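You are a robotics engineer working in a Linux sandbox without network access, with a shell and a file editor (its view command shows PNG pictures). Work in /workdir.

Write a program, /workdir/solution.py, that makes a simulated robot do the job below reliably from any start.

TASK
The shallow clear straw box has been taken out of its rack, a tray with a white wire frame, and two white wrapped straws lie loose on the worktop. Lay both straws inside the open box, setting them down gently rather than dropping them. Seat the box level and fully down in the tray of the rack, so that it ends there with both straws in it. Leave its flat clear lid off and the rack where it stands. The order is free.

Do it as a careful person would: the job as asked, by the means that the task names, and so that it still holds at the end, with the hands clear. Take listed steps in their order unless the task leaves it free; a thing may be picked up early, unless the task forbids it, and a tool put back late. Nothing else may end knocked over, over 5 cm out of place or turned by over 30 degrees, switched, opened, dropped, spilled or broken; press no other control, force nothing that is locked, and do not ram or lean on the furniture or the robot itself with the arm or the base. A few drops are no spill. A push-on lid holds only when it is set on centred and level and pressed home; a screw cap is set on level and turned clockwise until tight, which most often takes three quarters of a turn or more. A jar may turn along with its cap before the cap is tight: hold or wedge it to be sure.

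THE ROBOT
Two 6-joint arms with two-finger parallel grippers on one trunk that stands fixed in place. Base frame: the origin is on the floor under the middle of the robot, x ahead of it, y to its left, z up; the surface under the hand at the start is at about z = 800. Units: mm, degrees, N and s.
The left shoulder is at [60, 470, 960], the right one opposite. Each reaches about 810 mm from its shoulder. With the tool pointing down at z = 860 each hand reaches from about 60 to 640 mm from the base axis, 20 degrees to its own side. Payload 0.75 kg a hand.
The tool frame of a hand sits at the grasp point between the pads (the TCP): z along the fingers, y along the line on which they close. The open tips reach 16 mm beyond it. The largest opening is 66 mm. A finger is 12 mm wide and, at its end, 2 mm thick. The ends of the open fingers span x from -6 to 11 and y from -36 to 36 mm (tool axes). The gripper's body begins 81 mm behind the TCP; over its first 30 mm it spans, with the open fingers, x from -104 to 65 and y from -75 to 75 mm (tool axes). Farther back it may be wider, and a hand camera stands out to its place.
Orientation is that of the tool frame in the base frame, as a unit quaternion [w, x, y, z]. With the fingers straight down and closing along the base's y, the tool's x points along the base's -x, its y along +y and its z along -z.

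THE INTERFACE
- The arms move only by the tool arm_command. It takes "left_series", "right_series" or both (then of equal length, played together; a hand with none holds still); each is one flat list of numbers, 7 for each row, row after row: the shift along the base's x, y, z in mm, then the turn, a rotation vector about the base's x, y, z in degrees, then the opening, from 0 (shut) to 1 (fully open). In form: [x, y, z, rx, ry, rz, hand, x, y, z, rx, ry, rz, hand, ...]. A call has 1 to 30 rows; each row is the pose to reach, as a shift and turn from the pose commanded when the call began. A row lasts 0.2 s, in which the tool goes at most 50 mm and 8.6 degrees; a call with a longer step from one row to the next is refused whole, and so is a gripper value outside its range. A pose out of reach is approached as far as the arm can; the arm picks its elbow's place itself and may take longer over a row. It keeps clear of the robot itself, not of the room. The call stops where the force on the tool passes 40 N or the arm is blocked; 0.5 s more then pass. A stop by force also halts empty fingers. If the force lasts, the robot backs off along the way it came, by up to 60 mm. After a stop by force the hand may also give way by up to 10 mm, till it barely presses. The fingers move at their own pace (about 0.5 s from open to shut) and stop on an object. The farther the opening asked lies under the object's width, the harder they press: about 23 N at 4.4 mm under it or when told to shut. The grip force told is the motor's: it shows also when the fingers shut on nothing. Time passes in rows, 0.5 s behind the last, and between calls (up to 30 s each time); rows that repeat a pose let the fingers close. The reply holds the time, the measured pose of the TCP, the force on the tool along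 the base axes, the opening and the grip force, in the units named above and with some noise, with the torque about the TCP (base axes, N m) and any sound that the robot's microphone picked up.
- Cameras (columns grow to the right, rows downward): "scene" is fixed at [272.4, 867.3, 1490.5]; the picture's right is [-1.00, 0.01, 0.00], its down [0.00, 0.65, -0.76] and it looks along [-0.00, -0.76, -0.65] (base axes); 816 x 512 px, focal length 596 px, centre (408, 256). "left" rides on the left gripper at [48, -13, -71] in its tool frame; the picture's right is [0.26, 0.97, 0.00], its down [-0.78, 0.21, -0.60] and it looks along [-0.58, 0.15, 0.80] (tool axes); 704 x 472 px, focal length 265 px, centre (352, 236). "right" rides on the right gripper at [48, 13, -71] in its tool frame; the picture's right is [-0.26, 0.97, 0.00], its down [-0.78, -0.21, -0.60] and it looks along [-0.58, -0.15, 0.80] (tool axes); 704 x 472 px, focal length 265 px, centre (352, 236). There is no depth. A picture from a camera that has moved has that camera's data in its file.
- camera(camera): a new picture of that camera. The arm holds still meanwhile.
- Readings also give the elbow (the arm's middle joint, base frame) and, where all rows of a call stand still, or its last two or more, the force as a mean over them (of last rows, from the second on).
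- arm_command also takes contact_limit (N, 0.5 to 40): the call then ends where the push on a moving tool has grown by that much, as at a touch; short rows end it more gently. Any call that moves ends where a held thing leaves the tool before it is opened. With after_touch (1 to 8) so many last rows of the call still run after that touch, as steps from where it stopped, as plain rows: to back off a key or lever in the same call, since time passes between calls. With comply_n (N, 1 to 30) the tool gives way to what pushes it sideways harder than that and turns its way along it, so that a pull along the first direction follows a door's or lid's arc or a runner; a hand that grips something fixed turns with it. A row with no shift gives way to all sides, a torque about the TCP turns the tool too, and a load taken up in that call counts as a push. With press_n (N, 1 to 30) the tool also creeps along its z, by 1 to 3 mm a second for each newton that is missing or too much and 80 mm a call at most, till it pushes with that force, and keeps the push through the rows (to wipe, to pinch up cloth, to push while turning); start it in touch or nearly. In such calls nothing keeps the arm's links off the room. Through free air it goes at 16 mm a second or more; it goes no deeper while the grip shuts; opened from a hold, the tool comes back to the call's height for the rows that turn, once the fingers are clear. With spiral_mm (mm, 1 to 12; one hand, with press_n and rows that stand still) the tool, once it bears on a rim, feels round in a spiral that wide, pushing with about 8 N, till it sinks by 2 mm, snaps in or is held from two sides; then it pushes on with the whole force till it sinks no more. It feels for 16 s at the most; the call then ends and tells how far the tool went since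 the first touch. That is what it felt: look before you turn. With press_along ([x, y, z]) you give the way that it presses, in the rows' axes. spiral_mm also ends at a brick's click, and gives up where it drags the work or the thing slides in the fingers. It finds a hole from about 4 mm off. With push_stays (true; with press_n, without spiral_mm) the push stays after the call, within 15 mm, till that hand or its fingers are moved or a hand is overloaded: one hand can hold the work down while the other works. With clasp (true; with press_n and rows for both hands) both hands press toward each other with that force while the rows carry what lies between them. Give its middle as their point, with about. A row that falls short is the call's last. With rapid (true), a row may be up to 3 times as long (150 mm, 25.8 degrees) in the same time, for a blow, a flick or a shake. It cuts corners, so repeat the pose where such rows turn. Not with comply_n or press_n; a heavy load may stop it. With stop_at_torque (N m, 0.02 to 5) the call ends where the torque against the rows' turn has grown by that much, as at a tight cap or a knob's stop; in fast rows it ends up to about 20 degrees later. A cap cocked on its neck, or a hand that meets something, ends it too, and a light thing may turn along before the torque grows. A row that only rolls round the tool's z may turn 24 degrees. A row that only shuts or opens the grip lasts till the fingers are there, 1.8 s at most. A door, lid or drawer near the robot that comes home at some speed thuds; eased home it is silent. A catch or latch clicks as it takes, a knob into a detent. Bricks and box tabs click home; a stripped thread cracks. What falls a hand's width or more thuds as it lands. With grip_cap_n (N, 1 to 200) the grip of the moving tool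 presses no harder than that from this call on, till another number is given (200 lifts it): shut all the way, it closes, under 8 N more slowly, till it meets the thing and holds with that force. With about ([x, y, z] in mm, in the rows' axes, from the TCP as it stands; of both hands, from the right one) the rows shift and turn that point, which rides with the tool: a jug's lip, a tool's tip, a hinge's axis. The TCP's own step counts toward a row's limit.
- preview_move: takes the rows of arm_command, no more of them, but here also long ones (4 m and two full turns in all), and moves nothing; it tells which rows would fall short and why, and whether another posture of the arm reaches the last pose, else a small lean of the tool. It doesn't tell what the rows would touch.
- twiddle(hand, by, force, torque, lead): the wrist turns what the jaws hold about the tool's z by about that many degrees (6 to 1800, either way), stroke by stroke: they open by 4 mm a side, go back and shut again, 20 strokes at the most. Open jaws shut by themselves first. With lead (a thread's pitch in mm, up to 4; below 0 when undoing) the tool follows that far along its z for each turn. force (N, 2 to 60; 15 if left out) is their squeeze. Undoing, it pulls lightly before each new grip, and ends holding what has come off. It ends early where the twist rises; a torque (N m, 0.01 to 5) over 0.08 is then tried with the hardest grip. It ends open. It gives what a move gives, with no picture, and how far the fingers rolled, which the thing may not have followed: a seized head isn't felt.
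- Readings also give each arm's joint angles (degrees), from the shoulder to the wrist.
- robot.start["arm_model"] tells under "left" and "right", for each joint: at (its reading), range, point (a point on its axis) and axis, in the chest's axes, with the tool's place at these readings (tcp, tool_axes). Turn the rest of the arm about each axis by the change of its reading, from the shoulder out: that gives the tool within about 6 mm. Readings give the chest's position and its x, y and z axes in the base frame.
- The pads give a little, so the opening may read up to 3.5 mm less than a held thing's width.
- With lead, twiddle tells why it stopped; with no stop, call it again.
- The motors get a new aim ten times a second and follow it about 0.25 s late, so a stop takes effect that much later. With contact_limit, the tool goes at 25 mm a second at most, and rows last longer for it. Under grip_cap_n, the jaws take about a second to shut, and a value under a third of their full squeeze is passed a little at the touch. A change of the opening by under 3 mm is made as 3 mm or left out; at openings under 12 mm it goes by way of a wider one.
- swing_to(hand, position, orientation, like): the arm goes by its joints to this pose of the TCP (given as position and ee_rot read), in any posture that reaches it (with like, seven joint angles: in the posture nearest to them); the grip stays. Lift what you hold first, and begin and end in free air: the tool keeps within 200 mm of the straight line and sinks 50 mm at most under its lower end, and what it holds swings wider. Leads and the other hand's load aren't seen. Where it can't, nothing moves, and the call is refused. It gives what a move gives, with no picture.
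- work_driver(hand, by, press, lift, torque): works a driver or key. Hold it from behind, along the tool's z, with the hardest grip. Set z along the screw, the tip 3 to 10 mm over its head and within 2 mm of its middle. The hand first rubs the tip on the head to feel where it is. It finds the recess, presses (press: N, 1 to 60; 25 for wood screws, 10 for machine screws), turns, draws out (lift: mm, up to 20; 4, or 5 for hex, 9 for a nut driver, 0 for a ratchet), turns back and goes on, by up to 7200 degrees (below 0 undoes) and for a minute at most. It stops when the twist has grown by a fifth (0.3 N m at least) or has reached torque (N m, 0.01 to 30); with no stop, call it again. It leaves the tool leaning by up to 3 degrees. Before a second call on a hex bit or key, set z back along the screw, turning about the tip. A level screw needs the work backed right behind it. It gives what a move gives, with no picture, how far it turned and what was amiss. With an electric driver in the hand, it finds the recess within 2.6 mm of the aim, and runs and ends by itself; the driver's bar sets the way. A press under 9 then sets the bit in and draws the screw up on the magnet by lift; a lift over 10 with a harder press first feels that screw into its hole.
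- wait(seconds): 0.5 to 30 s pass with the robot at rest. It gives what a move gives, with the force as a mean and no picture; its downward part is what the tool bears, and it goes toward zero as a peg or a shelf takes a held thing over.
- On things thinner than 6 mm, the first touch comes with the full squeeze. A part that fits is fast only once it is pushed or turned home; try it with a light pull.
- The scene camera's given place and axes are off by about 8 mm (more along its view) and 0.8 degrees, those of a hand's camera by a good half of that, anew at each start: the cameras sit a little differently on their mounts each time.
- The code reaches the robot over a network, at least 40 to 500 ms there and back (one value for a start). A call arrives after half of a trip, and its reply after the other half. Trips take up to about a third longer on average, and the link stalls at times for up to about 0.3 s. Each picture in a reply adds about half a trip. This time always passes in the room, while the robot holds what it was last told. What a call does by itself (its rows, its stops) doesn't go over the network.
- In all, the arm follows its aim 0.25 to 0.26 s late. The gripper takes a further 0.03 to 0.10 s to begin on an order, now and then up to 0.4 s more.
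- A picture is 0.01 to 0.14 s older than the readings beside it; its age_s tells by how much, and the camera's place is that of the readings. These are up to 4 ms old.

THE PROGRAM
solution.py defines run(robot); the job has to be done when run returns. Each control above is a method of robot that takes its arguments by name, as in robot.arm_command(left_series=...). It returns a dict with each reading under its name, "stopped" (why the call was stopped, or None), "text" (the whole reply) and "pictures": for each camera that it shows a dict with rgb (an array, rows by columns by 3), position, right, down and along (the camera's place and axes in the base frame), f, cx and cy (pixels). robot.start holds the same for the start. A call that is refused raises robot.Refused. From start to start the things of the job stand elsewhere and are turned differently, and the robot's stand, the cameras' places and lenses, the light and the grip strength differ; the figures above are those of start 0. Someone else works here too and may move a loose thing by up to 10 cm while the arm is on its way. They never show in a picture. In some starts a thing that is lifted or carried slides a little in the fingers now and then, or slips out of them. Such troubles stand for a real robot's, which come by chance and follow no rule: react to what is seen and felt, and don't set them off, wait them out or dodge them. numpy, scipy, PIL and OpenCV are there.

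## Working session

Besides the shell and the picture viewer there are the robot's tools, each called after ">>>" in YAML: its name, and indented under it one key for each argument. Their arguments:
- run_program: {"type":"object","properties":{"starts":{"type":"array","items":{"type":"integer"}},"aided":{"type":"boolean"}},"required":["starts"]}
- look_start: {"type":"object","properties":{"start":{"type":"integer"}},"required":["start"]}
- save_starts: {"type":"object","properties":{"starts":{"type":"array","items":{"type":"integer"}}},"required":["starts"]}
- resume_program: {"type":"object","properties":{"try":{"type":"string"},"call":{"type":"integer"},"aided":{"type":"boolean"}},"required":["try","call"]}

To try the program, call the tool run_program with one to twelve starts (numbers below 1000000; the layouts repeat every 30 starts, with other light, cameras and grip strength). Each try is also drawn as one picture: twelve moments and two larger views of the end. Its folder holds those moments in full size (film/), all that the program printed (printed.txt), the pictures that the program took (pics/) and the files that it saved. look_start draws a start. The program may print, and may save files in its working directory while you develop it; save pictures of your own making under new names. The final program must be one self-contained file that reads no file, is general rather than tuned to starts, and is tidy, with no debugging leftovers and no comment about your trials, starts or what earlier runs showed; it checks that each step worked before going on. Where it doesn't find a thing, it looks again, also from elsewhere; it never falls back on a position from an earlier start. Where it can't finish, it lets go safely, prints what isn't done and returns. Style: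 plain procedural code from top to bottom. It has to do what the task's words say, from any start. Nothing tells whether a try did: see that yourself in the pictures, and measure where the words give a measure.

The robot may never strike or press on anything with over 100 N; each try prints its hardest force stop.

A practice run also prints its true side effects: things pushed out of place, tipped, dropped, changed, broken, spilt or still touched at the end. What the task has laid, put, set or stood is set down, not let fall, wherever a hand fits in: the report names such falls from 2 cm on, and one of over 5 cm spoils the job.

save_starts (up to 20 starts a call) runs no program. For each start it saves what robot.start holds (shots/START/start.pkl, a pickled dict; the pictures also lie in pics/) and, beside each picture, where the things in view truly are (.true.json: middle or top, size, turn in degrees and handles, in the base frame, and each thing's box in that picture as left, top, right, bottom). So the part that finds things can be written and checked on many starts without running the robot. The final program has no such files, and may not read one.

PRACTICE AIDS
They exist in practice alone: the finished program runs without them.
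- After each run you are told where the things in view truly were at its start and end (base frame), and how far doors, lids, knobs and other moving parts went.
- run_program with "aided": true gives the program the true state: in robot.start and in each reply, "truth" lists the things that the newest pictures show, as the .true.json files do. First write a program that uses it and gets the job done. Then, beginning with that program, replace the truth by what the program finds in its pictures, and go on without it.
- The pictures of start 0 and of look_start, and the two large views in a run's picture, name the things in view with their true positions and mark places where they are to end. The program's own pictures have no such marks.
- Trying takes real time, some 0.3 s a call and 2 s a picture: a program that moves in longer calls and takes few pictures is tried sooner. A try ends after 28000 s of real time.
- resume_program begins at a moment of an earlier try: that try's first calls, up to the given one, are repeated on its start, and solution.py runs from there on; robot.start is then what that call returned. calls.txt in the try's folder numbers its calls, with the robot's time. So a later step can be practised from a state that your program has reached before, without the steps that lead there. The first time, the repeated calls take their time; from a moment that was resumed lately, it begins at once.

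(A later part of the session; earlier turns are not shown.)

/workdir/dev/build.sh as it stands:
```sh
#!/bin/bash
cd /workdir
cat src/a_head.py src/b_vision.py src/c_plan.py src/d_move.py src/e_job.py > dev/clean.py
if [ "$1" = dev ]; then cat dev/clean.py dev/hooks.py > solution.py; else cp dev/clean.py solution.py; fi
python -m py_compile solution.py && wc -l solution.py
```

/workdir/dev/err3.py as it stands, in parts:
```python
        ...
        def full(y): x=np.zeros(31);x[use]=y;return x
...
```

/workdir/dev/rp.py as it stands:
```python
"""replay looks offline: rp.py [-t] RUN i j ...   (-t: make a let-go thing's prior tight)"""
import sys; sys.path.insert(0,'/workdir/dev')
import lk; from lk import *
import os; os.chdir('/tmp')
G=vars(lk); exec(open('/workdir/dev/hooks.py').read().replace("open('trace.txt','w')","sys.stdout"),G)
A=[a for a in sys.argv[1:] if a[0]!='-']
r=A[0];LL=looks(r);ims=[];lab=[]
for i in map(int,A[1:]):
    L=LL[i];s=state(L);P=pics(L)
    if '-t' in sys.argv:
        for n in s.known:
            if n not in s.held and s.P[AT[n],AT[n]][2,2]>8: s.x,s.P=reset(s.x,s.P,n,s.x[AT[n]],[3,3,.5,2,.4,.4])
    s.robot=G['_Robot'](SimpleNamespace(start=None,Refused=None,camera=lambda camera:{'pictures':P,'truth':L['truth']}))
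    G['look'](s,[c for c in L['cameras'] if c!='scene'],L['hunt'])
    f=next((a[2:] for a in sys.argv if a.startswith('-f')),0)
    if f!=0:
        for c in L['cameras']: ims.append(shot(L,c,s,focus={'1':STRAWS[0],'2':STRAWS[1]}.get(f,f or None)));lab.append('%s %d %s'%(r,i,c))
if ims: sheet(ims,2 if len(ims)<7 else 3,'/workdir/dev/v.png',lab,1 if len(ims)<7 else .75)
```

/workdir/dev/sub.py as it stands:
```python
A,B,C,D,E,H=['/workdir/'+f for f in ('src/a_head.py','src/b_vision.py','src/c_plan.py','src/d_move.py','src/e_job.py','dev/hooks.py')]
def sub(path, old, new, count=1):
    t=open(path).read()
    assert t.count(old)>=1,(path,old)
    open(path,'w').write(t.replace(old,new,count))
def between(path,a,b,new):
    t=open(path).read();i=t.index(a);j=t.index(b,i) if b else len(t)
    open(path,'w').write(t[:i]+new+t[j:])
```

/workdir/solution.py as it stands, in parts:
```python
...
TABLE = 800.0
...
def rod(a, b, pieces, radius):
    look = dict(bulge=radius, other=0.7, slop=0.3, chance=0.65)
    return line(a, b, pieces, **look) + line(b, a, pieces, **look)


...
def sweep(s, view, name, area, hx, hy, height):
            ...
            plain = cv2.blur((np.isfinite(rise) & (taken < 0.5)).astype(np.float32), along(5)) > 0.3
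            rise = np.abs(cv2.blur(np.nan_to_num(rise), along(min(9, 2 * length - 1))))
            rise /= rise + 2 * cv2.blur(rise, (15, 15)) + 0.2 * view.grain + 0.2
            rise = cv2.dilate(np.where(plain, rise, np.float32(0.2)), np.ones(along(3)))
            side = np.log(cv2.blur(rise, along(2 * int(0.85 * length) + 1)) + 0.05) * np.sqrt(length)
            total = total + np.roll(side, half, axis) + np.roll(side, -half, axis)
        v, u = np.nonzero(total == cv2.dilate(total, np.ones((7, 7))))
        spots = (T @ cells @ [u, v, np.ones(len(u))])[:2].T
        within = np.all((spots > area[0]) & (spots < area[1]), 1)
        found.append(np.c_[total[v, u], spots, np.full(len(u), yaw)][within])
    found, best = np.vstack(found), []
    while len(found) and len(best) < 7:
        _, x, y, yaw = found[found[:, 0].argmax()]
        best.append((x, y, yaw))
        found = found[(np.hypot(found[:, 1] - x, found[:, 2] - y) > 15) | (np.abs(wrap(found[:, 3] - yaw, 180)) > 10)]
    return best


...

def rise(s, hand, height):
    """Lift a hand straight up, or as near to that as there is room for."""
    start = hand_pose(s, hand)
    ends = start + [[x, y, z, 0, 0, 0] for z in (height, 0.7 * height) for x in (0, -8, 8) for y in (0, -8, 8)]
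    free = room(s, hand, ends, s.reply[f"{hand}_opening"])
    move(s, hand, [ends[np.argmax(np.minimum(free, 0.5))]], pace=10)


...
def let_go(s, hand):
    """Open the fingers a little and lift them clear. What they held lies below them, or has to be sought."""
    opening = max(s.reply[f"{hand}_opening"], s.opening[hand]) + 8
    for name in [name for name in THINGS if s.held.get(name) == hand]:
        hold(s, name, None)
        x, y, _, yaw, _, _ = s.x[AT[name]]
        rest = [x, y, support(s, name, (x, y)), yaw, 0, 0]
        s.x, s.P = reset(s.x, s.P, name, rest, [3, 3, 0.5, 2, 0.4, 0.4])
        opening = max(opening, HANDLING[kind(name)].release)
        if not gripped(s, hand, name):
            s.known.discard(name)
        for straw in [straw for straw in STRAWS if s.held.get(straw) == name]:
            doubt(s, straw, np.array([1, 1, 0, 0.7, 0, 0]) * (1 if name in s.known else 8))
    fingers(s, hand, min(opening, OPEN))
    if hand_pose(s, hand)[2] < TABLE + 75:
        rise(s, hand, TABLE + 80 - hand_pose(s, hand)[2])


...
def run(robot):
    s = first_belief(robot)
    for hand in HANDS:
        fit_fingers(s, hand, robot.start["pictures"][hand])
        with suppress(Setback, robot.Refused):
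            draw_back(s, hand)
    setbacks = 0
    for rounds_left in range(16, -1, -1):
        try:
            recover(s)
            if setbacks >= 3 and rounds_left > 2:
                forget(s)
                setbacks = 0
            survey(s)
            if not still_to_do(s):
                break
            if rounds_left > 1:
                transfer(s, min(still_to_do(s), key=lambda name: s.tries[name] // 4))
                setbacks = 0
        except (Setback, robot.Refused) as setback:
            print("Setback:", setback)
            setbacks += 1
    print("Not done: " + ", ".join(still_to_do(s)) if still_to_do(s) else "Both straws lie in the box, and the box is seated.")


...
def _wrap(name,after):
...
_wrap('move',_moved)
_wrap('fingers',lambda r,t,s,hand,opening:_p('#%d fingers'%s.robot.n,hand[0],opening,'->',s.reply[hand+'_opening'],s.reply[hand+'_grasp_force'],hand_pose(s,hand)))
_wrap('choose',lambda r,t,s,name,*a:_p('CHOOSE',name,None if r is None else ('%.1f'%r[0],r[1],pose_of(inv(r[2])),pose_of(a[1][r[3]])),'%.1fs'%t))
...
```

>>> run_program:
  starts: [56,57,58,59,60,61,62,63]
  aided: true

```text
start 56: the program ran to its end; ended at 458 s after 200 calls; force stops 0; side effects: none; picture: runs/072_start56/film.png
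truly, at the start (base frame, mm): wrapped straw middle [319.0, 307.0, 803.0], turned 87.0 degrees; clear straw box middle [311.0, 85.0, 820.0], turned 113.0 degrees; wrapped straw middle [287.0, 244.0, 803.0], turned 92.0 degrees; cup rack top [324.0, -138.0, 804.0], turned 174.0 degrees; cup rack middle [322.0, -160.0, 904.0], turned 174.0 degrees; bottle cap middle [616.0, 491.0, 917.0], turned -30.0 degrees; bottle cap middle [671.0, 449.0, 954.0], turned -20.0 degrees; sesame oil bottle middle [616.0, 491.0, 870.0], turned -30.0 degrees; bottle cap middle [663.0, 506.0, 930.0], turned -50.0 degrees
truly, at the end (base frame, mm): wrapped straw middle [333.0, -140.0, 811.0], turned -25.0 degrees; clear straw box middle [321.0, -138.0, 824.0], turned -6.0 degrees; wrapped straw middle [306.0, -137.0, 811.0], turned -26.0 degrees; cup rack top [324.0, -138.0, 804.0], turned 174.0 degrees; straw box lid middle [330.0, -500.0, 802.0], turned -90.0 degrees; cup rack middle [322.0, -160.0, 904.0], turned 174.0 degrees; bottle cap middle [616.0, 491.0, 917.0], turned -30.0 degrees
truly, parts that move: turntable tray turns from 0 (shut) to 360 (open) degrees: -0 at the start, -0 to -0 on the way, -0 at the end; left sink cupboard door turns from 0 (shut) to 108 (open) degrees: 0 at the start, 0 to 0 on the way, 0 at the end; right sink cupboard door turns from 0 (shut) to 108 (open) degrees: 0 at the start, 0 to 0 on the way, 0 at the end
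Both straws lie in the box, and the box is seated.

start 57: the program ran to its end; ended at 473 s after 222 calls; force stops 0; side effects: none; picture: runs/072_start57/film.png
truly, at the start (base frame, mm): wrapped straw middle [459.0, 180.0, 803.0], turned 94.0 degrees; clear straw box middle [303.0, 16.0, 820.0], turned 84.0 degrees; wrapped straw middle [340.0, 348.0, 803.0], turned 158.0 degrees; cup rack top [420.0, -150.0, 804.0], turned 90.0 degrees; bottle cap middle [616.0, 441.0, 917.0], turned -30.0 degrees; bottle cap middle [671.0, 399.0, 954.0], turned -20.0 degrees; cup rack middle [398.0, -150.0, 904.0], turned 90.0 degrees; sesame oil bottle middle [616.0, 441.0, 870.0], turned -30.0 degrees; vinegar bottle middle [671.0, 399.0, 880.0], turned -20.0 degrees; bottle cap middle [663.0, 456.0, 930.0], turned -50.0 degrees; chilli oil bottle middle [663.0, 456.0, 877.0], turned -50.0 degrees; bottle cap middle [731.0, 413.0, 981.0], turned 2.0 degrees; jar lid middle [638.0, 528.0, 902.0], turned -90.0 degrees; oyster sauce bottle middle [731.0, 413.0, 897.0], turned 2.0 degrees; soy sauce bottle middle [711.0, 481.0, 930.0], turned -10.0 degrees; pepper jar middle [638.0, 528.0, 863.0], turned -90.0 degrees
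truly, at the end (base frame, mm): wrapped straw middle [424.0, -136.0, 811.0], turned -70.0 degrees; clear straw box middle [422.0, -149.0, 824.0], turned -90.0 degrees; wrapped straw middle [422.0, -162.0, 811.0], turned -71.0 degrees; cup rack top [420.0, -150.0, 804.0], turned 90.0 degrees; straw box lid middle [330.0, -550.0, 802.0], turned -90.0 degrees; cup rack middle [398.0, -150.0, 904.0], turned 90.0 degrees; bottle cap middle [616.0, 441.0, 917.0], turned -30.0 degrees; glove box middle [450.0, 650.0, 821.0], turned -90.0 degrees
truly, parts that move: turntable tray turns from 0 (shut) to 360 (open) degrees: -0 at the start, -0 to -0 on the way, -0 at the end; left sink cupboard door turns from 0 (shut) to 108 (open) degrees: 0 at the start, 0 to 0 on the way, 0 at the end; top left unit drawer slides from 0 (shut) to 273 (open) mm: 0 at the start, 0 to 0 on the way, 0 at the end
Both straws lie in the box, and the box is seated.

start 58: the program ran to its end; ended at 408 s after 193 calls; force stops 0; side effects: none; picture: runs/072_start58/film.png
truly, at the start (base frame, mm): wrapped straw middle [302.0, 305.0, 803.0], turned -157.0 degrees; clear straw box middle [424.0, 114.0, 820.0], turned 106.0 degrees; wrapped straw middle [442.0, 286.0, 803.0], turned 138.0 degrees; cup rack top [350.0, -117.0, 804.0], turned -171.0 degrees; cup rack middle [353.0, -139.0, 904.0], turned -171.0 degrees; bottle cap middle [616.0, 491.0, 917.0], turned -30.0 degrees; bottle cap middle [671.0, 449.0, 954.0], turned -20.0 degrees; sesame oil bottle middle [616.0, 491.0, 870.0], turned -30.0 degrees; bottle cap middle [663.0, 506.0, 930.0], turned -50.0 degrees; vinegar bottle middle [671.0, 449.0, 880.0], turned -20.0 degrees; bottle cap middle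 [711.0, 531.0, 1035.0], turned -10.0 degrees; jar lid middle [638.0, 578.0, 902.0], turned -90.0 degrees; bottle cap middle [731.0, 463.0, 981.0], turned 2.0 degrees; chilli oil bottle middle [663.0, 506.0, 877.0], turned -50.0 degrees; pepper jar middle [638.0, 578.0, 863.0], turned -90.0 degrees; soy sauce bottle middle [711.0, 531.0, 930.0], turned -10.0 degrees
truly, at the end (base frame, mm): wrapped straw middle [359.0, -115.0, 811.0], turned 28.0 degrees; clear straw box middle [347.0, -118.0, 824.0], turned -171.0 degrees; wrapped straw middle [333.0, -121.0, 811.0], turned -151.0 degrees; cup rack top [350.0, -117.0, 804.0], turned -171.0 degrees; straw box lid middle [330.0, -500.0, 802.0], turned -90.0 degrees; cup rack middle [353.0, -139.0, 904.0], turned -171.0 degrees; bottle cap middle [616.0, 491.0, 917.0], turned -30.0 degrees
truly, parts that move: turntable tray turns from 0 (shut) to 360 (open) degrees: -0 at the start, -0 to -0 on the way, -0 at the end; left sink cupboard door turns from 0 (shut) to 108 (open) degrees: 0 at the start, 0 to 0 on the way, 0 at the end; strainer bail turns from 0 (shut) to 180 (open) degrees: -0 at the start, -0 to -0 on the way, -0 at the end; right sink cupboard door turns from 0 (shut) to 108 (open) degrees: 0 at the start, 0 to 0 on the way, 0 at the end
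Both straws lie in the box, and the box is seated.

start 59: the program ran to its end; ended at 449 s after 196 calls; force stops 0; side effects: none; picture: runs/072_start59/film.png
truly, at the start (base frame, mm): wrapped straw middle [300.0, 236.0, 803.0], turned -81.0 degrees; clear straw box middle [437.0, 83.0, 820.0], turned 78.0 degrees; wrapped straw middle [426.0, 290.0, 803.0], turned -78.0 degrees; cup rack top [420.0, -100.0, 804.0], turned 90.0 degrees; cup rack middle [398.0, -100.0, 904.0], turned 90.0 degrees; bottle cap middle [616.0, 491.0, 917.0], turned -30.0 degrees; bottle cap middle [671.0, 449.0, 954.0], turned -20.0 degrees; sesame oil bottle middle [616.0, 491.0, 870.0], turned -30.0 degrees; vinegar bottle middle [671.0, 449.0, 880.0], turned -20.0 degrees; bottle cap middle [663.0, 506.0, 930.0], turned -50.0 degrees
truly, at the end (base frame, mm): wrapped straw middle [420.0, -113.0, 811.0], turned -110.0 degrees; clear straw box middle [419.0, -97.0, 824.0], turned 90.0 degrees; wrapped straw middle [421.0, -84.0, 811.0], turned -110.0 degrees; cup rack top [420.0, -100.0, 804.0], turned 90.0 degrees; straw box lid middle [330.0, -500.0, 802.0], turned -90.0 degrees; cup rack middle [398.0, -100.0, 904.0], turned 90.0 degrees; bottle cap middle [616.0, 491.0, 917.0], turned -30.0 degrees
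truly, parts that move: turntable tray turns from 0 (shut) to 360 (open) degrees: -0 at the start, -0 to -0 on the way, -0 at the end; left sink cupboard door turns from 0 (shut) to 108 (open) degrees: 0 at the start, 0 to 0 on the way, 0 at the end
Setback: the left arm was stopped: stopped in row 7 (left hand): the held thing left the tool; the commanded pose is now the measured one
Both straws lie in the box, and the box is seated.

start 60: the program ran to its end; ended at 738 s after 299 calls; force stops 0; side effects: none; picture: runs/072_start60/film.png
truly, at the start (base frame, mm): wrapped straw middle [271.0, 240.0, 803.0], turned -58.0 degrees; clear straw box middle [450.0, 151.0, 820.0], turned -177.0 degrees; wrapped straw middle [439.0, 387.0, 803.0], turned -169.0 degrees; cup rack top [443.0, -75.0, 804.0], turned -100.0 degrees; cup rack middle [464.0, -79.0, 904.0], turned -100.0 degrees; bottle cap middle [616.0, 491.0, 917.0], turned -30.0 degrees; bottle cap middle [671.0, 449.0, 954.0], turned -20.0 degrees; sesame oil bottle middle [616.0, 491.0, 870.0], turned -30.0 degrees
truly, at the end (base frame, mm): wrapped straw middle [439.0, -95.0, 811.0], turned -81.0 degrees; clear straw box middle [442.0, -81.0, 824.0], turned 80.0 degrees; wrapped straw middle [442.0, -69.0, 811.0], turned 100.0 degrees; cup rack top [443.0, -75.0, 804.0], turned -100.0 degrees; straw box lid middle [330.0, -500.0, 802.0], turned -90.0 degrees; bottle cap middle [616.0, 491.0, 917.0], turned -30.0 degrees
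truly, parts that move: turntable tray turns from 0 (shut) to 360 (open) degrees: -0 at the start, -0 to -0 on the way, -0 at the end; top left unit drawer slides from 0 (shut) to 273 (open) mm: 0 at the start, 0 to 0 on the way, 0 at the end; left sink cupboard door turns from 0 (shut) to 108 (open) degrees: 0 at the start, 0 to 0 on the way, 0 at the end
Setback: the box has slid in the fingers
Both straws lie in the box, and the box is seated.

start 61: the program ran to its end; ended at 595 s after 252 calls; force stops 0; side effects: none; picture: runs/072_start61/film.png
truly, at the start (base frame, mm): wrapped straw middle [376.0, 146.0, 803.0], turned 175.0 degrees; clear straw box middle [435.0, -68.0, 820.0], turned 91.0 degrees; wrapped straw middle [439.0, 173.0, 803.0], turned 17.0 degrees; cup rack top [425.0, -230.0, 804.0], turned -96.0 degrees; cup rack middle [447.0, -232.0, 904.0], turned -96.0 degrees; bottle cap middle [616.0, 341.0, 917.0], turned -30.0 degrees; bottle cap middle [671.0, 299.0, 954.0], turned -20.0 degrees; sesame oil bottle middle [616.0, 341.0, 870.0], turned -30.0 degrees; bottle cap middle [663.0, 356.0, 930.0], turned -50.0 degrees; vinegar bottle middle [671.0, 299.0, 880.0], turned -20.0 degrees; chilli oil bottle middle [663.0, 356.0, 877.0], turned -50.0 degrees
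truly, at the end (base frame, mm): wrapped straw middle [422.0, -248.0, 811.0], turned 64.0 degrees; clear straw box middle [423.0, -234.0, 824.0], turned 84.0 degrees; wrapped straw middle [424.0, -226.0, 811.0], turned 65.0 degrees; cup rack top [425.0, -230.0, 804.0], turned -96.0 degrees; cup rack middle [447.0, -232.0, 904.0], turned -96.0 degrees; glove box middle [450.0, 550.0, 821.0], turned -90.0 degrees; straw box lid middle [330.0, -650.0, 802.0], turned -90.0 degrees; bottle cap middle [616.0, 341.0, 917.0], turned -30.0 degrees
truly, parts that move: turntable tray turns from 0 (shut) to 360 (open) degrees: -0 at the start, -0 to -0 on the way, -0 at the end; left sink cupboard door turns from 0 (shut) to 108 (open) degrees: 0 at the start, 0 to 0 on the way, 0 at the end
Setback: the first straw is no longer where it was
Both straws lie in the box, and the box is seated.

start 62: the program ran to its end; ended at 439 s after 208 calls; force stops 0; side effects: none; picture: runs/072_start62/film.png
truly, at the start (base frame, mm): wrapped straw middle [290.0, 150.0, 803.0], turned 101.0 degrees; clear straw box middle [400.0, 40.0, 820.0], turned -90.0 degrees; wrapped straw middle [342.0, 316.0, 803.0], turned -27.0 degrees; cup rack top [341.0, -212.0, 804.0], turned -172.0 degrees; cup rack middle [344.0, -234.0, 904.0], turned -172.0 degrees; bottle cap middle [616.0, 441.0, 917.0], turned -30.0 degrees; bottle cap middle [671.0, 399.0, 954.0], turned -20.0 degrees; sesame oil bottle middle [616.0, 441.0, 870.0], turned -30.0 degrees; bottle cap middle [663.0, 456.0, 930.0], turned -50.0 degrees; vinegar bottle middle [671.0, 399.0, 880.0], turned -20.0 degrees; bottle cap middle [731.0, 413.0, 981.0], turned 2.0 degrees; bottle cap middle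 [711.0, 481.0, 1035.0], turned -10.0 degrees; chilli oil bottle middle [663.0, 456.0, 877.0], turned -50.0 degrees
truly, at the end (base frame, mm): wrapped straw middle [324.0, -216.0, 811.0], turned 29.0 degrees; clear straw box middle [338.0, -214.0, 824.0], turned -171.0 degrees; wrapped straw middle [352.0, -211.0, 811.0], turned -151.0 degrees; cup rack top [341.0, -212.0, 804.0], turned -172.0 degrees; cup rack middle [344.0, -234.0, 904.0], turned -172.0 degrees; straw box lid middle [330.0, -550.0, 802.0], turned -90.0 degrees; bottle cap middle [616.0, 441.0, 917.0], turned -30.0 degrees; glove box middle [450.0, 650.0, 821.0], turned -90.0 degrees; sesame oil bottle middle [616.0, 441.0, 870.0], turned -30.0 degrees
truly, parts that move: turntable tray turns from 0 (shut) to 360 (open) degrees: -0 at the start, -0 to -0 on the way, -0 at the end; left sink cupboard door turns from 0 (shut) to 108 (open) degrees: 0 at the start, 0 to 0 on the way, 0 at the end; top left unit drawer slides from 0 (shut) to 273 (open) mm: 0 at the start, 0 to 0 on the way, 0 at the end; right sink cupboard door turns from 0 (shut) to 108 (open) degrees: 0 at the start, 0 to 0 on the way, 0 at the end
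Both straws lie in the box, and the box is seated.

start 63: the program ran to its end; ended at 608 s after 256 calls; force stops 0; side effects: none; picture: runs/072_start63/film.png
truly, at the start (base frame, mm): wrapped straw middle [420.0, 160.0, 803.0], turned 71.0 degrees; clear straw box middle [400.0, 40.0, 820.0], turned -90.0 degrees; wrapped straw middle [332.0, 272.0, 803.0], turned 120.0 degrees; cup rack top [400.0, -134.0, 804.0], turned -104.0 degrees; cup rack middle [421.0, -139.0, 904.0], turned -104.0 degrees; bottle cap middle [616.0, 441.0, 917.0], turned -30.0 degrees; bottle cap middle [671.0, 399.0, 954.0], turned -20.0 degrees; sesame oil bottle middle [616.0, 441.0, 870.0], turned -30.0 degrees; bottle cap middle [663.0, 456.0, 930.0], turned -50.0 degrees; vinegar bottle middle [671.0, 399.0, 880.0], turned -20.0 degrees; bottle cap middle [711.0, 481.0, 1035.0], turned -10.0 degrees; bottle cap middle [731.0, 413.0, 981.0], turned 2.0 degrees
truly, at the end (base frame, mm): wrapped straw middle [402.0, -125.0, 811.0], turned 56.0 degrees; clear straw box middle [399.0, -139.0, 824.0], turned -104.0 degrees; wrapped straw middle [396.0, -152.0, 811.0], turned 56.0 degrees; cup rack top [400.0, -134.0, 804.0], turned -104.0 degrees; straw box lid middle [330.0, -550.0, 802.0], turned -90.0 degrees; cup rack middle [421.0, -139.0, 904.0], turned -104.0 degrees; bottle cap middle [616.0, 441.0, 917.0], turned -30.0 degrees; glove box middle [450.0, 650.0, 821.0], turned -90.0 degrees; sesame oil bottle middle [616.0, 441.0, 870.0], turned -30.0 degrees
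truly, parts that move: turntable tray turns from 0 (shut) to 360 (open) degrees: -0 at the start, -0 to -0 on the way, -0 at the end; left sink cupboard door turns from 0 (shut) to 108 (open) degrees: 0 at the start, 0 to 0 on the way, 0 at the end; top left unit drawer slides from 0 (shut) to 273 (open) mm: 0 at the start, 0 to 0 on the way, 0 at the end; right sink cupboard door turns from 0 (shut) to 108 (open) degrees: 0 at the start, 0 to 0 on the way, 0 at the end
Setback: the first straw is no longer where it was
Both straws lie in the box, and the box is seated.
```

```bash
cd /workdir && cp -r src src_v9 && grep -B16 -A12 'slid in' runs/072_start60/trace.txt | cut -c1-170; echo ======; grep -B6 -A12 'left the tool' runs/072_start59/trace.txt | cut -c1-170 | head -30; grep -h 'watch ' runs/072_*/trace.txt | tr -d '\n' | sed 's/ *watch//g'
```

```text
#119 move l [393.4 147.6 872.7 -87.4  -0.   -0.1] err [-0.8 -1.   2.6 -0.1 -0.6  0.1] F [-1.7, 1.4, -0.8] op 66.1 0.1 t 290.5
#121 LOOK 12 ['scene', 'left'] hunt ['box'] 5.6s
     rack   sl- [444.6 -72.9 800.4 -99.8  -0.1  -0.4]  t234/1.0 | t385/1.0 ERR [1.7 2.1 0.4 0.2 0. ]
     box    sl- [452.1 153.3 799.7   2.6   0.   -0. ]  t197/0.9 | t323/0.9 [309] ERR [ 2.1  2.3 -0.3 -0.4  0. ]
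     first  sl- [440.1 152.  803.7  22.8   0.6  -0.2] box t44/0.9 | t80/0.9 ERR [ 1.1  3.  -0.3 -0.2  0. ]
     second sl- [466.4 154.1 803.9  22.4   0.1  -0.3] box t49/0.9 | t72/0.9 ERR [ 1.4  2.1 -0.1  0.4  0. ]
#122 fingers l 28 -> 28.0 0.0 [393.6 147.4 875.3 -87.2  -0.8   0.1]
#123 move l [393.6 147.6 857.6 -87.4  -0.   -0. ] err [ 0.8 -0.5 -1.2  0.3 -0.2  0. ] F [0.8, -0.4, -2.5] op 28.0 0.0 t 300.6
#124 move l [393.6 147.6 834.8 -87.4  -0.   -0. ] err [-0.3 -0.  -0.8 -0.1  0.1 -0.3] F [-2.9, 2.7, -3.0] op 28.0 0.1 t 303.1
#125 fingers l 0 -> 2.2 20.9 [393.5 147.5 834.1 -87.4   0.   -0.2]
#126 move l [393.5 147.5 868.1 -87.4   0.   -0.2] err [-0.4  0.8 -1.5  0.   0.2 -0.1] F [-2.3, 0.9, -2.3] op 2.2 20.8 t 308.1
#129 LOOK 13 ['scene', 'left', 'right'] hunt [] 4.6s
     rack   slr [444.6 -73.  800.4 -99.9  -0.1  -0.4]  t222/1.0 | t449/1.0 ERR [1.6 2.  0.4 0.1 0. ]
     box    slr [448.4 154.2 808.    2.3   4.3   0.1] left t269/0.9 ERR [ 1.9  2.2 -1.  -0.7  5. ]
     first  sl- [436.5 153.4 812.9  22.9   4.6   1.4] box t77/0.9 ERR [ 0.8  3.4 -1.1 -0.1  5. ]
     second slr [462.6 155.8 811.2  22.4   4.2   1.2] box t79/0.9 ERR [0.8 2.8 0.2 0.4 5. ]
   ! watch_box Setback('the box has slid in the fingers')
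#141 touch l [392.4 148.6 853.9 -87.3   0.1  -0.4] None z [ 8.6  7.2  5.9  5.5  5.   3.8  2.3  1.1  0.  -0.5 -0.5 -0.5] Fz [ 5.4  5.4  6.1  6.   5.9  5.4  5.6  5.6  5.6  
#142 fingers l 16 -> 16.2 0.1 [393.6 149.6 853.4 -87.3   0.   -0.1]
#143 move l [393.6 149.6 880.  -87.3   0.   -0.1] err [ 0.9 -0.6  0.   0.1 -0.1  0.1] F [11.5, -10.5, 1.2] op 16.2 0.1 t 331.4
#144 move l [ 230.  400. 1090.  -55.  -15.    0.] err [-0.2  1.4 -0.3  0.1 -0.1  0.2] F [-0.1, 1.4, -0.9] op 16.2 0.1 t 336.6
#145 fingers l 66.0 -> 65.8 0.1 [ 229.9  401.6 1089.8  -54.9  -15.1    0.2]
#148 LOOK 14 ['scene', 'left', 'right'] hunt ['rack', 'box', 'first straw', 'second straw'] 21.3s
     rack   slr [444.2 -73.1 800.6 -99.7  -0.1  -0.4]  t235/1.0 | t628/1.0 [607] ERR [1.2 1.9 0.6 0.3 0. ]
     box    slr [451.7 155.3 799.6   2.7   0.2   0.2]  t217/0.9 | t527/0.9 [510] ERR [ 0.8  2.3 -0.4 -0.3  0. ]
     first  slr [440.4 153.6 803.7  23.    0.9   0.1] box t46/0.9 | t107/0.9 [93] ERR [ 0.5  2.6 -0.3 -0.   0. ]
     second slr [466.  156.9 803.6  22.3   0.4  -0.1] box t46/0.9 | t114/0.9 [100] ERR [ 1.   2.9 -0.4  0.3  0. ]
   route l least 0.32 0.7s
CHOOSE box ('9.7', 'left', array([58.7, 55.6, 32.7, 90. , 30. , -0. ]), array([443.7, -76.1, 804.6,  80.3,   0.1,   0.4])) 0.7s
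======
#121 fingers l 28 -> 27.9 0.0 [358.2 128.3 876.3  78.   14.8  -0.8]
#122 move l [357.9 129.1 857.   78.3  14.6  -0. ] err [ 1.2  1.5  0.1  0.1  0.  -0.1] F [7.3, -6.4, -0.8] op 27.9 0.1 t 267.6
#123 move l [357.9 129.1 834.2  78.3  14.6  -0. ] err [-2.  -1.  -0.5 -0.   0.2  0.1] F [4.3, -4.6, -2.4] op 27.9 0.1 t 269.8
#124 move l [357.9 129.1 834.2  78.3  14.6  -0. ] err [-0.7  1.7 -0.6  0.2 -0.2  0.1] F [-1.6, 0.8, -2.0] op 27.9 0.0 t 271.5
#125 move l [357.9 129.1 834.2  78.3  14.6  -0. ] err [-0.7  1.8 -0.2  0.2 -0.3  0.2] F [-7.7, 6.8, -2.7] op 27.9 0.0 t 273.3
#126 fingers l 0 -> 2.2 30.3 [357.9 130.5 834.1  78.4  14.5   0. ]
   ! move Setback('the left arm was stopped: stopped in row 7 (left hand): the held thing left the tool; the commanded pose is now the measured one')
#128 fingers l 16 -> 16.1 0.0 [357.1 131.3 866.3  78.1  14.2  -0.1]
#129 move l [357.1 131.3 880.   78.1  14.2  -0.1] err [-1.   0.5 -2.8  0.   0.   0.2] F [-2.4, 1.4, -1.2] op 16.1 0.1 t 280.8
#130 move l [356.2 131.8 877.2  78.1  14.3   0.1] err [-0.1  0.2  0.1 -0.1 -0.1  0.1] F [-5.4, 5.6, -4.1] op 16.1 0.0 t 281.6
#131 move l [ 230.  400. 1090.  -55.  -15.    0.] err [-1.8  0.7  0.3  0.1 -0.1  0.2] F [-2.6, -1.9, -3.9] op 16.1 0.1 t 287.6
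#132 fingers l 66.0 -> 66.0 0.1 [ 228.4  401.  1090.4  -54.9  -15.1    0.3]
#135 LOOK 13 ['scene', 'left', 'right'] hunt ['rack', 'box', 'first straw', 'second straw'] 26.5s
     rack   slr [ 421.1 -100.4  799.7   89.9   -0.2   -0.1]  t257/1.0 | t578/1.0 [557 328] ERR [ 1.1 -0.4 -0.3 -0.1  0. ]
     box    slr [436.4  82.9 800.2  77.   -0.6   0.3]  [216] | t475/1.0 [466 14] ERR [ 1.5 -0.3  0.2 -0.   0. ]
     first  sl- [ 440.5   95.2  804.5 -123.1   -0.3   -0.9] box t51/1.0 | t98/1.0 [96 -84] ERR [ 1.5 -0.8  0.5 -0.1  0. ]
     second slr [ 433.9   67.4  804.6 -122.5   -0.    -0.6] box t49/1.0 | t108/1.0 [96 -92] ERR [ 0.9 -0.6  0.6 -0.5  0. ]
   route l least 0.32 0.7s
CHOOSE box ('4.5', 'left', array([29.5, 87.7, 34. ,  0. , 15. ,  0. ]), array([421.1, -97.4, 803.7,  89.9,  -0.2,  -0.1])) 0.8s
 32.6 34.5 35.1 33.6 31.5 33.3 32.7 33.9 29.9 30.2 36.8 32.1 27.8 30.3 29.5 30.6 29.3 28.9 31.2 31.0 32.1 31.1 32.1 30.2 29.8 31.6 31.4 32.9 26.0 26.0 28.5 29.5 27.7 29.8 28.2 28.6 28.7 28.1 29.3 28.0 28.5 28.1 30.3 32.8 29.9 27.2 28.9 32.0 28.9 34.6 38.7 40.5 38.2 38.0 35.1 32.8 33.3 32.7 25.5 22.7 31.5 28.2 26.5 34.8 40.3 39.2 41.3 41.3 39.6 39.1 39.0 39.1 38.9 38.7 35.6 36.7 30.3 26.9 26.8 28.3 32.9 30.1 30.6 25.3 28.8 33.0 30.9 33.5 32.5 30.0 30.3 33.0 35.5 34.5 34.3 35.3 34.3 32.6 31.1 34.4
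```

View /workdir/runs/072_start60/film.png

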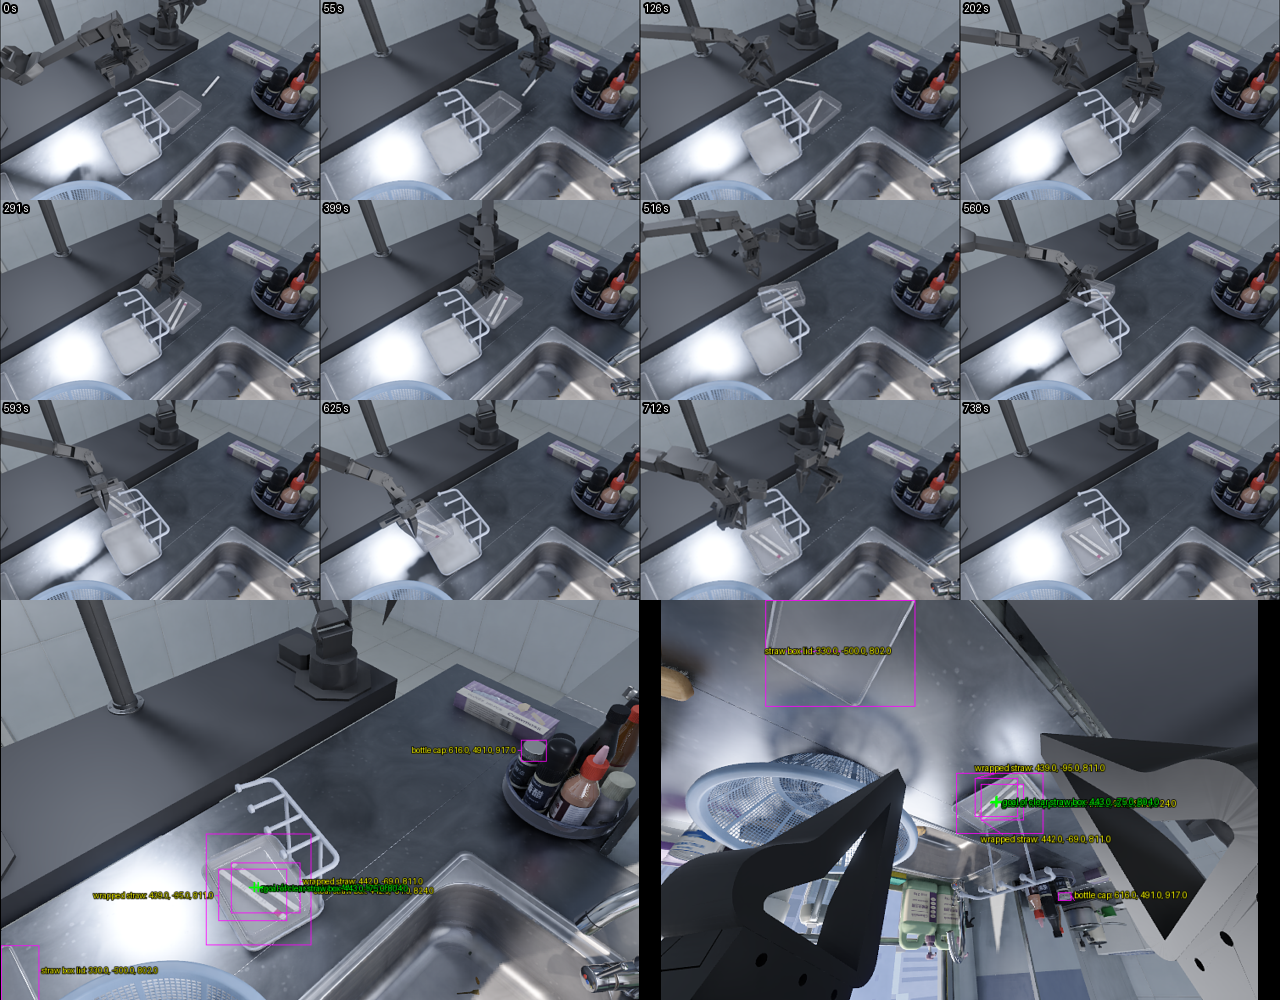

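```bash
cd /workdir && ls -ld --time-style=full-iso runs/072_* | cut -c30- && dev/build.sh && python -m pyflakes solution.py 2>&1 | head; awk 'length>135{print FILENAME": "FNR": "length}' solution.py; grep -n -B3 '^# -----' solution.py | cut -c1-90 | head -70; python - <<'EOF'
import ast,re
t=open('/workdir/solution.py').read();tree=ast.parse(t)
names=[n.name for n in ast.walk(tree) if isinstance(n,(ast.FunctionDef,ast.ClassDef))]
for n in tree.body:
    if isinstance(n,ast.Assign): names+=[x.id for tt in n.targets for x in ast.walk(tt) if isinstance(x,ast.Name)]
print('unused:',[n for n in set(names) if len(re.findall(r'\b'+n+r'\b',t))<2])
for f in [n for n in ast.walk(tree) if isinstance(n,ast.FunctionDef)]:
    st={x.id for x in ast.walk(f) if isinstance(x,ast.Name) and isinstance(x.ctx,ast.Store)}|{a.arg for a in f.args.args}
    ld={x.id for x in ast.walk(f) if isinstance(x,ast.Name) and isinstance(x.ctx,ast.Load)}
    if st-ld-{'_'}: print(f.name,'unused locals',st-ld-{'_'})
    if st&set(names): print(f.name,'shadows',st&set(names))
print(re.findall(r'open\(|truth|pickle|import \w+',t))
EOF
```

```text
 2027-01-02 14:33:37.135270669 +0000 runs/072_start56
 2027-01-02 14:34:54.811273945 +0000 runs/072_start57
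 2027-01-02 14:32:06.215266834 +0000 runs/072_start58
 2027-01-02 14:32:05.767266815 +0000 runs/072_start59
 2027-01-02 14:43:31.499295738 +0000 runs/072_start60
 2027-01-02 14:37:31.575280557 +0000 runs/072_start61
 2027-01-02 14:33:06.027269357 +0000 runs/072_start62
 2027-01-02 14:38:21.235282652 +0000 runs/072_start63
1355 solution.py
python3.13: No module named pyflakes
51-    """A step did not work out."""
52-
53-
54:# ---------------------------------------------------------------- geometry
--
140-            (2, (-12, half, -TIP), (8, half + 7, 25), 0), (2, (-12, -half - 7, -TIP), 
141-
142-
143:# ---------------------------------------------------------------- the belief
--
279-    s.P, s.known, s.amiss = s.first_P.copy(), set(), set()
280-
281-
282:# ---------------------------------------------------------------- edge models
--
348-    return ends + (outward * (edges[:, BULGE] / norm(outward, axis=1))[:, None])[:, No
349-
350-
351:# ---------------------------------------------------------------- fitting a model to 
--
510-                           P=P - basis @ (unit - inv(unit + info / 3)) @ basis.T)
511-
512-
513:# ---------------------------------------------------------------- seeking a thing
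--
715-    return update(s, views, THINGS, hunt, True)
716-
717-
718:# ---------------------------------------------------------------- room to move
--
830-    return way[cost.argmin()]
831-
832-
833:# ---------------------------------------------------------------- where to take hold 
--
927-    return frames[good], costs[good]
928-
929-
930:# ---------------------------------------------------------------- moving
--
1130-    move(s, hand, [ends[np.argmax(np.minimum(free, 0.5))]], pace=10)
1131-
1132-
1133:# ---------------------------------------------------------------- the job
unused: ['run']
joints shadows {'rise'}
rod shadows {'look'}
edge_models shadows {'look', 'fingers'}
edge_peaks shadows {'rise'}
sweep shadows {'rise', 'within'}
seek shadows {'rise'}
fit_fingers shadows {'fingers'}
strain shadows {'rise'}
['import suppress', 'import SimpleNamespace', 'import cv2', 'import numpy', 'import inv', 'import ndimage', 'import Rotation']
```

```bash
cd /workdir && export OMP_NUM_THREADS=1 OPENBLAS_NUM_THREADS=1 && python - <<'EOF'
import sys,re; sys.path.insert(0,'dev')
from sub import *
sub(D,'def rise(s, hand, height):','def raise_hand(s, hand, height):')
sub(E,'        rise(s, hand, TABLE + 80','        raise_hand(s, hand, TABLE + 80')
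for f in (D,E):
    t=open(f).read();open(f,'w').write(re.sub(r'(?<![_\w])fingers\(s, hand','set_fingers(s, hand',t))
sub(E,'set_fingers(s, hand, 0)                             # from','set_fingers(s, hand, 0)                         # from')
sub(H,"_wrap('fingers'","_wrap('set_fingers'")
t=open(B).read()
t=t.replace('**look','**style').replace('look = dict(','style = dict(')
open(B,'w').write(t)
sub(B,'        within = np.all((spots > area[0])','        in_area = np.all((spots > area[0])')
sub(B,'np.full(len(u), yaw)][within]','np.full(len(u), yaw)][in_area]')
sub(E,'        except (Setback, robot.Refused) as setback:','        except (Setback, robot.Refused, np.linalg.LinAlgError) as setback:')
EOF
dev/build.sh && diff <(cat src_v9/*.py) solution.py | grep '^>' | cut -c1-150; grep -n 'look' solution.py | sed -n 1,8p | cut -c1-120; python dev/rp.py 72s60 13 | cut -c1-140; dev/build.sh; md5sum solution.py
```

```text
1355 solution.py
> def ring(hx, hy, radius, z, pieces, foot=(0, 0), **style):
>         rows += line(R @ [u, radius - v, z], R @ [u, v - radius, z], pieces[k % 2], foot=R @ [foot[0], 0, foot[1]], **style)
>                      pieces[2], foot=R @ [0.7 * foot[0], 0.7 * foot[0], foot[1]], **style)
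>     style = dict(bulge=radius, other=0.7, slop=0.3, chance=0.65)
>     return line(a, b, pieces, **style) + line(b, a, pieces, **style)
>         style = dict(bulge=2.1, other=0.4, chance=0.9)
>         straw += line((3.5 * side, -73.7 * side, 4.2), (3.5 * side, 73.7 * side, 4.2), 4, slop=0.6, **style)
>         straw += line((4 * side, 76.7 * side, 4.2), (-4 * side, 76.7 * side, 4.2), 1, **style)
>         in_area = np.all((spots > area[0]) & (spots < area[1]), 1)
>         found.append(np.c_[total[v, u], spots, np.full(len(u), yaw)][in_area])
> def set_fingers(s, hand, opening):
>         set_fingers(s, hand, 13)
>         set_fingers(s, hand, OPEN)
> def raise_hand(s, hand, height):
>         set_fingers(s, hand, OPEN)
>         set_fingers(s, hand, 0)                         # from shut, the jaws go by whole millimetres
>     set_fingers(s, hand, how.gape)
>         set_fingers(s, hand, 0)
>     set_fingers(s, hand, min(opening, OPEN))
>         raise_hand(s, hand, TABLE + 80 - hand_pose(s, hand)[2])
>         except (Setback, robot.Refused, np.linalg.LinAlgError) as setback:
248:    """All that is known before any picture is looked at."""
700:def look(s, hands, hunt=()):
836:# the height of the hand's last look over its grip, and the range of a close look.
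1079:    look(s, HANDS)
1116:    """Take a hand out of the way, to where its camera overlooks the worktop."""
1166:    seen = look(s, [hand], hunt=[name])
1172:    """Find all things from where the hands are parked. For those that don't show, look again from near the box
1174:    missing = set(THINGS).difference(look(s, HANDS, hunt=THINGS))
#3 LOOK 0 ['scene', 'left', 'right'] hunt [] 5.4s
     rack   slr [444.6 -73.  800.4 -99.9  -0.1  -0.4]  t222/1.0 | t449/1.0 ERR [1.6 2.  0.4 0.1 0. ]
     box    slr [448.4 154.2 808.    2.3   4.3   0.1] left t269/0.9 ERR [ 1.9  2.2 -1.  -0.7  5. ]
     first  sl- [436.5 153.4 812.9  22.9   4.6   1.4] box t77/0.9 ERR [ 0.8  3.4 -1.1 -0.1  5. ]
     second slr [462.6 155.8 811.2  22.4   4.2   1.2] box t79/0.9 ERR [0.8 2.8 0.2 0.4 5. ]
1355 solution.py
f1d9db0c4b528098fee267a71903d15d  solution.py
```

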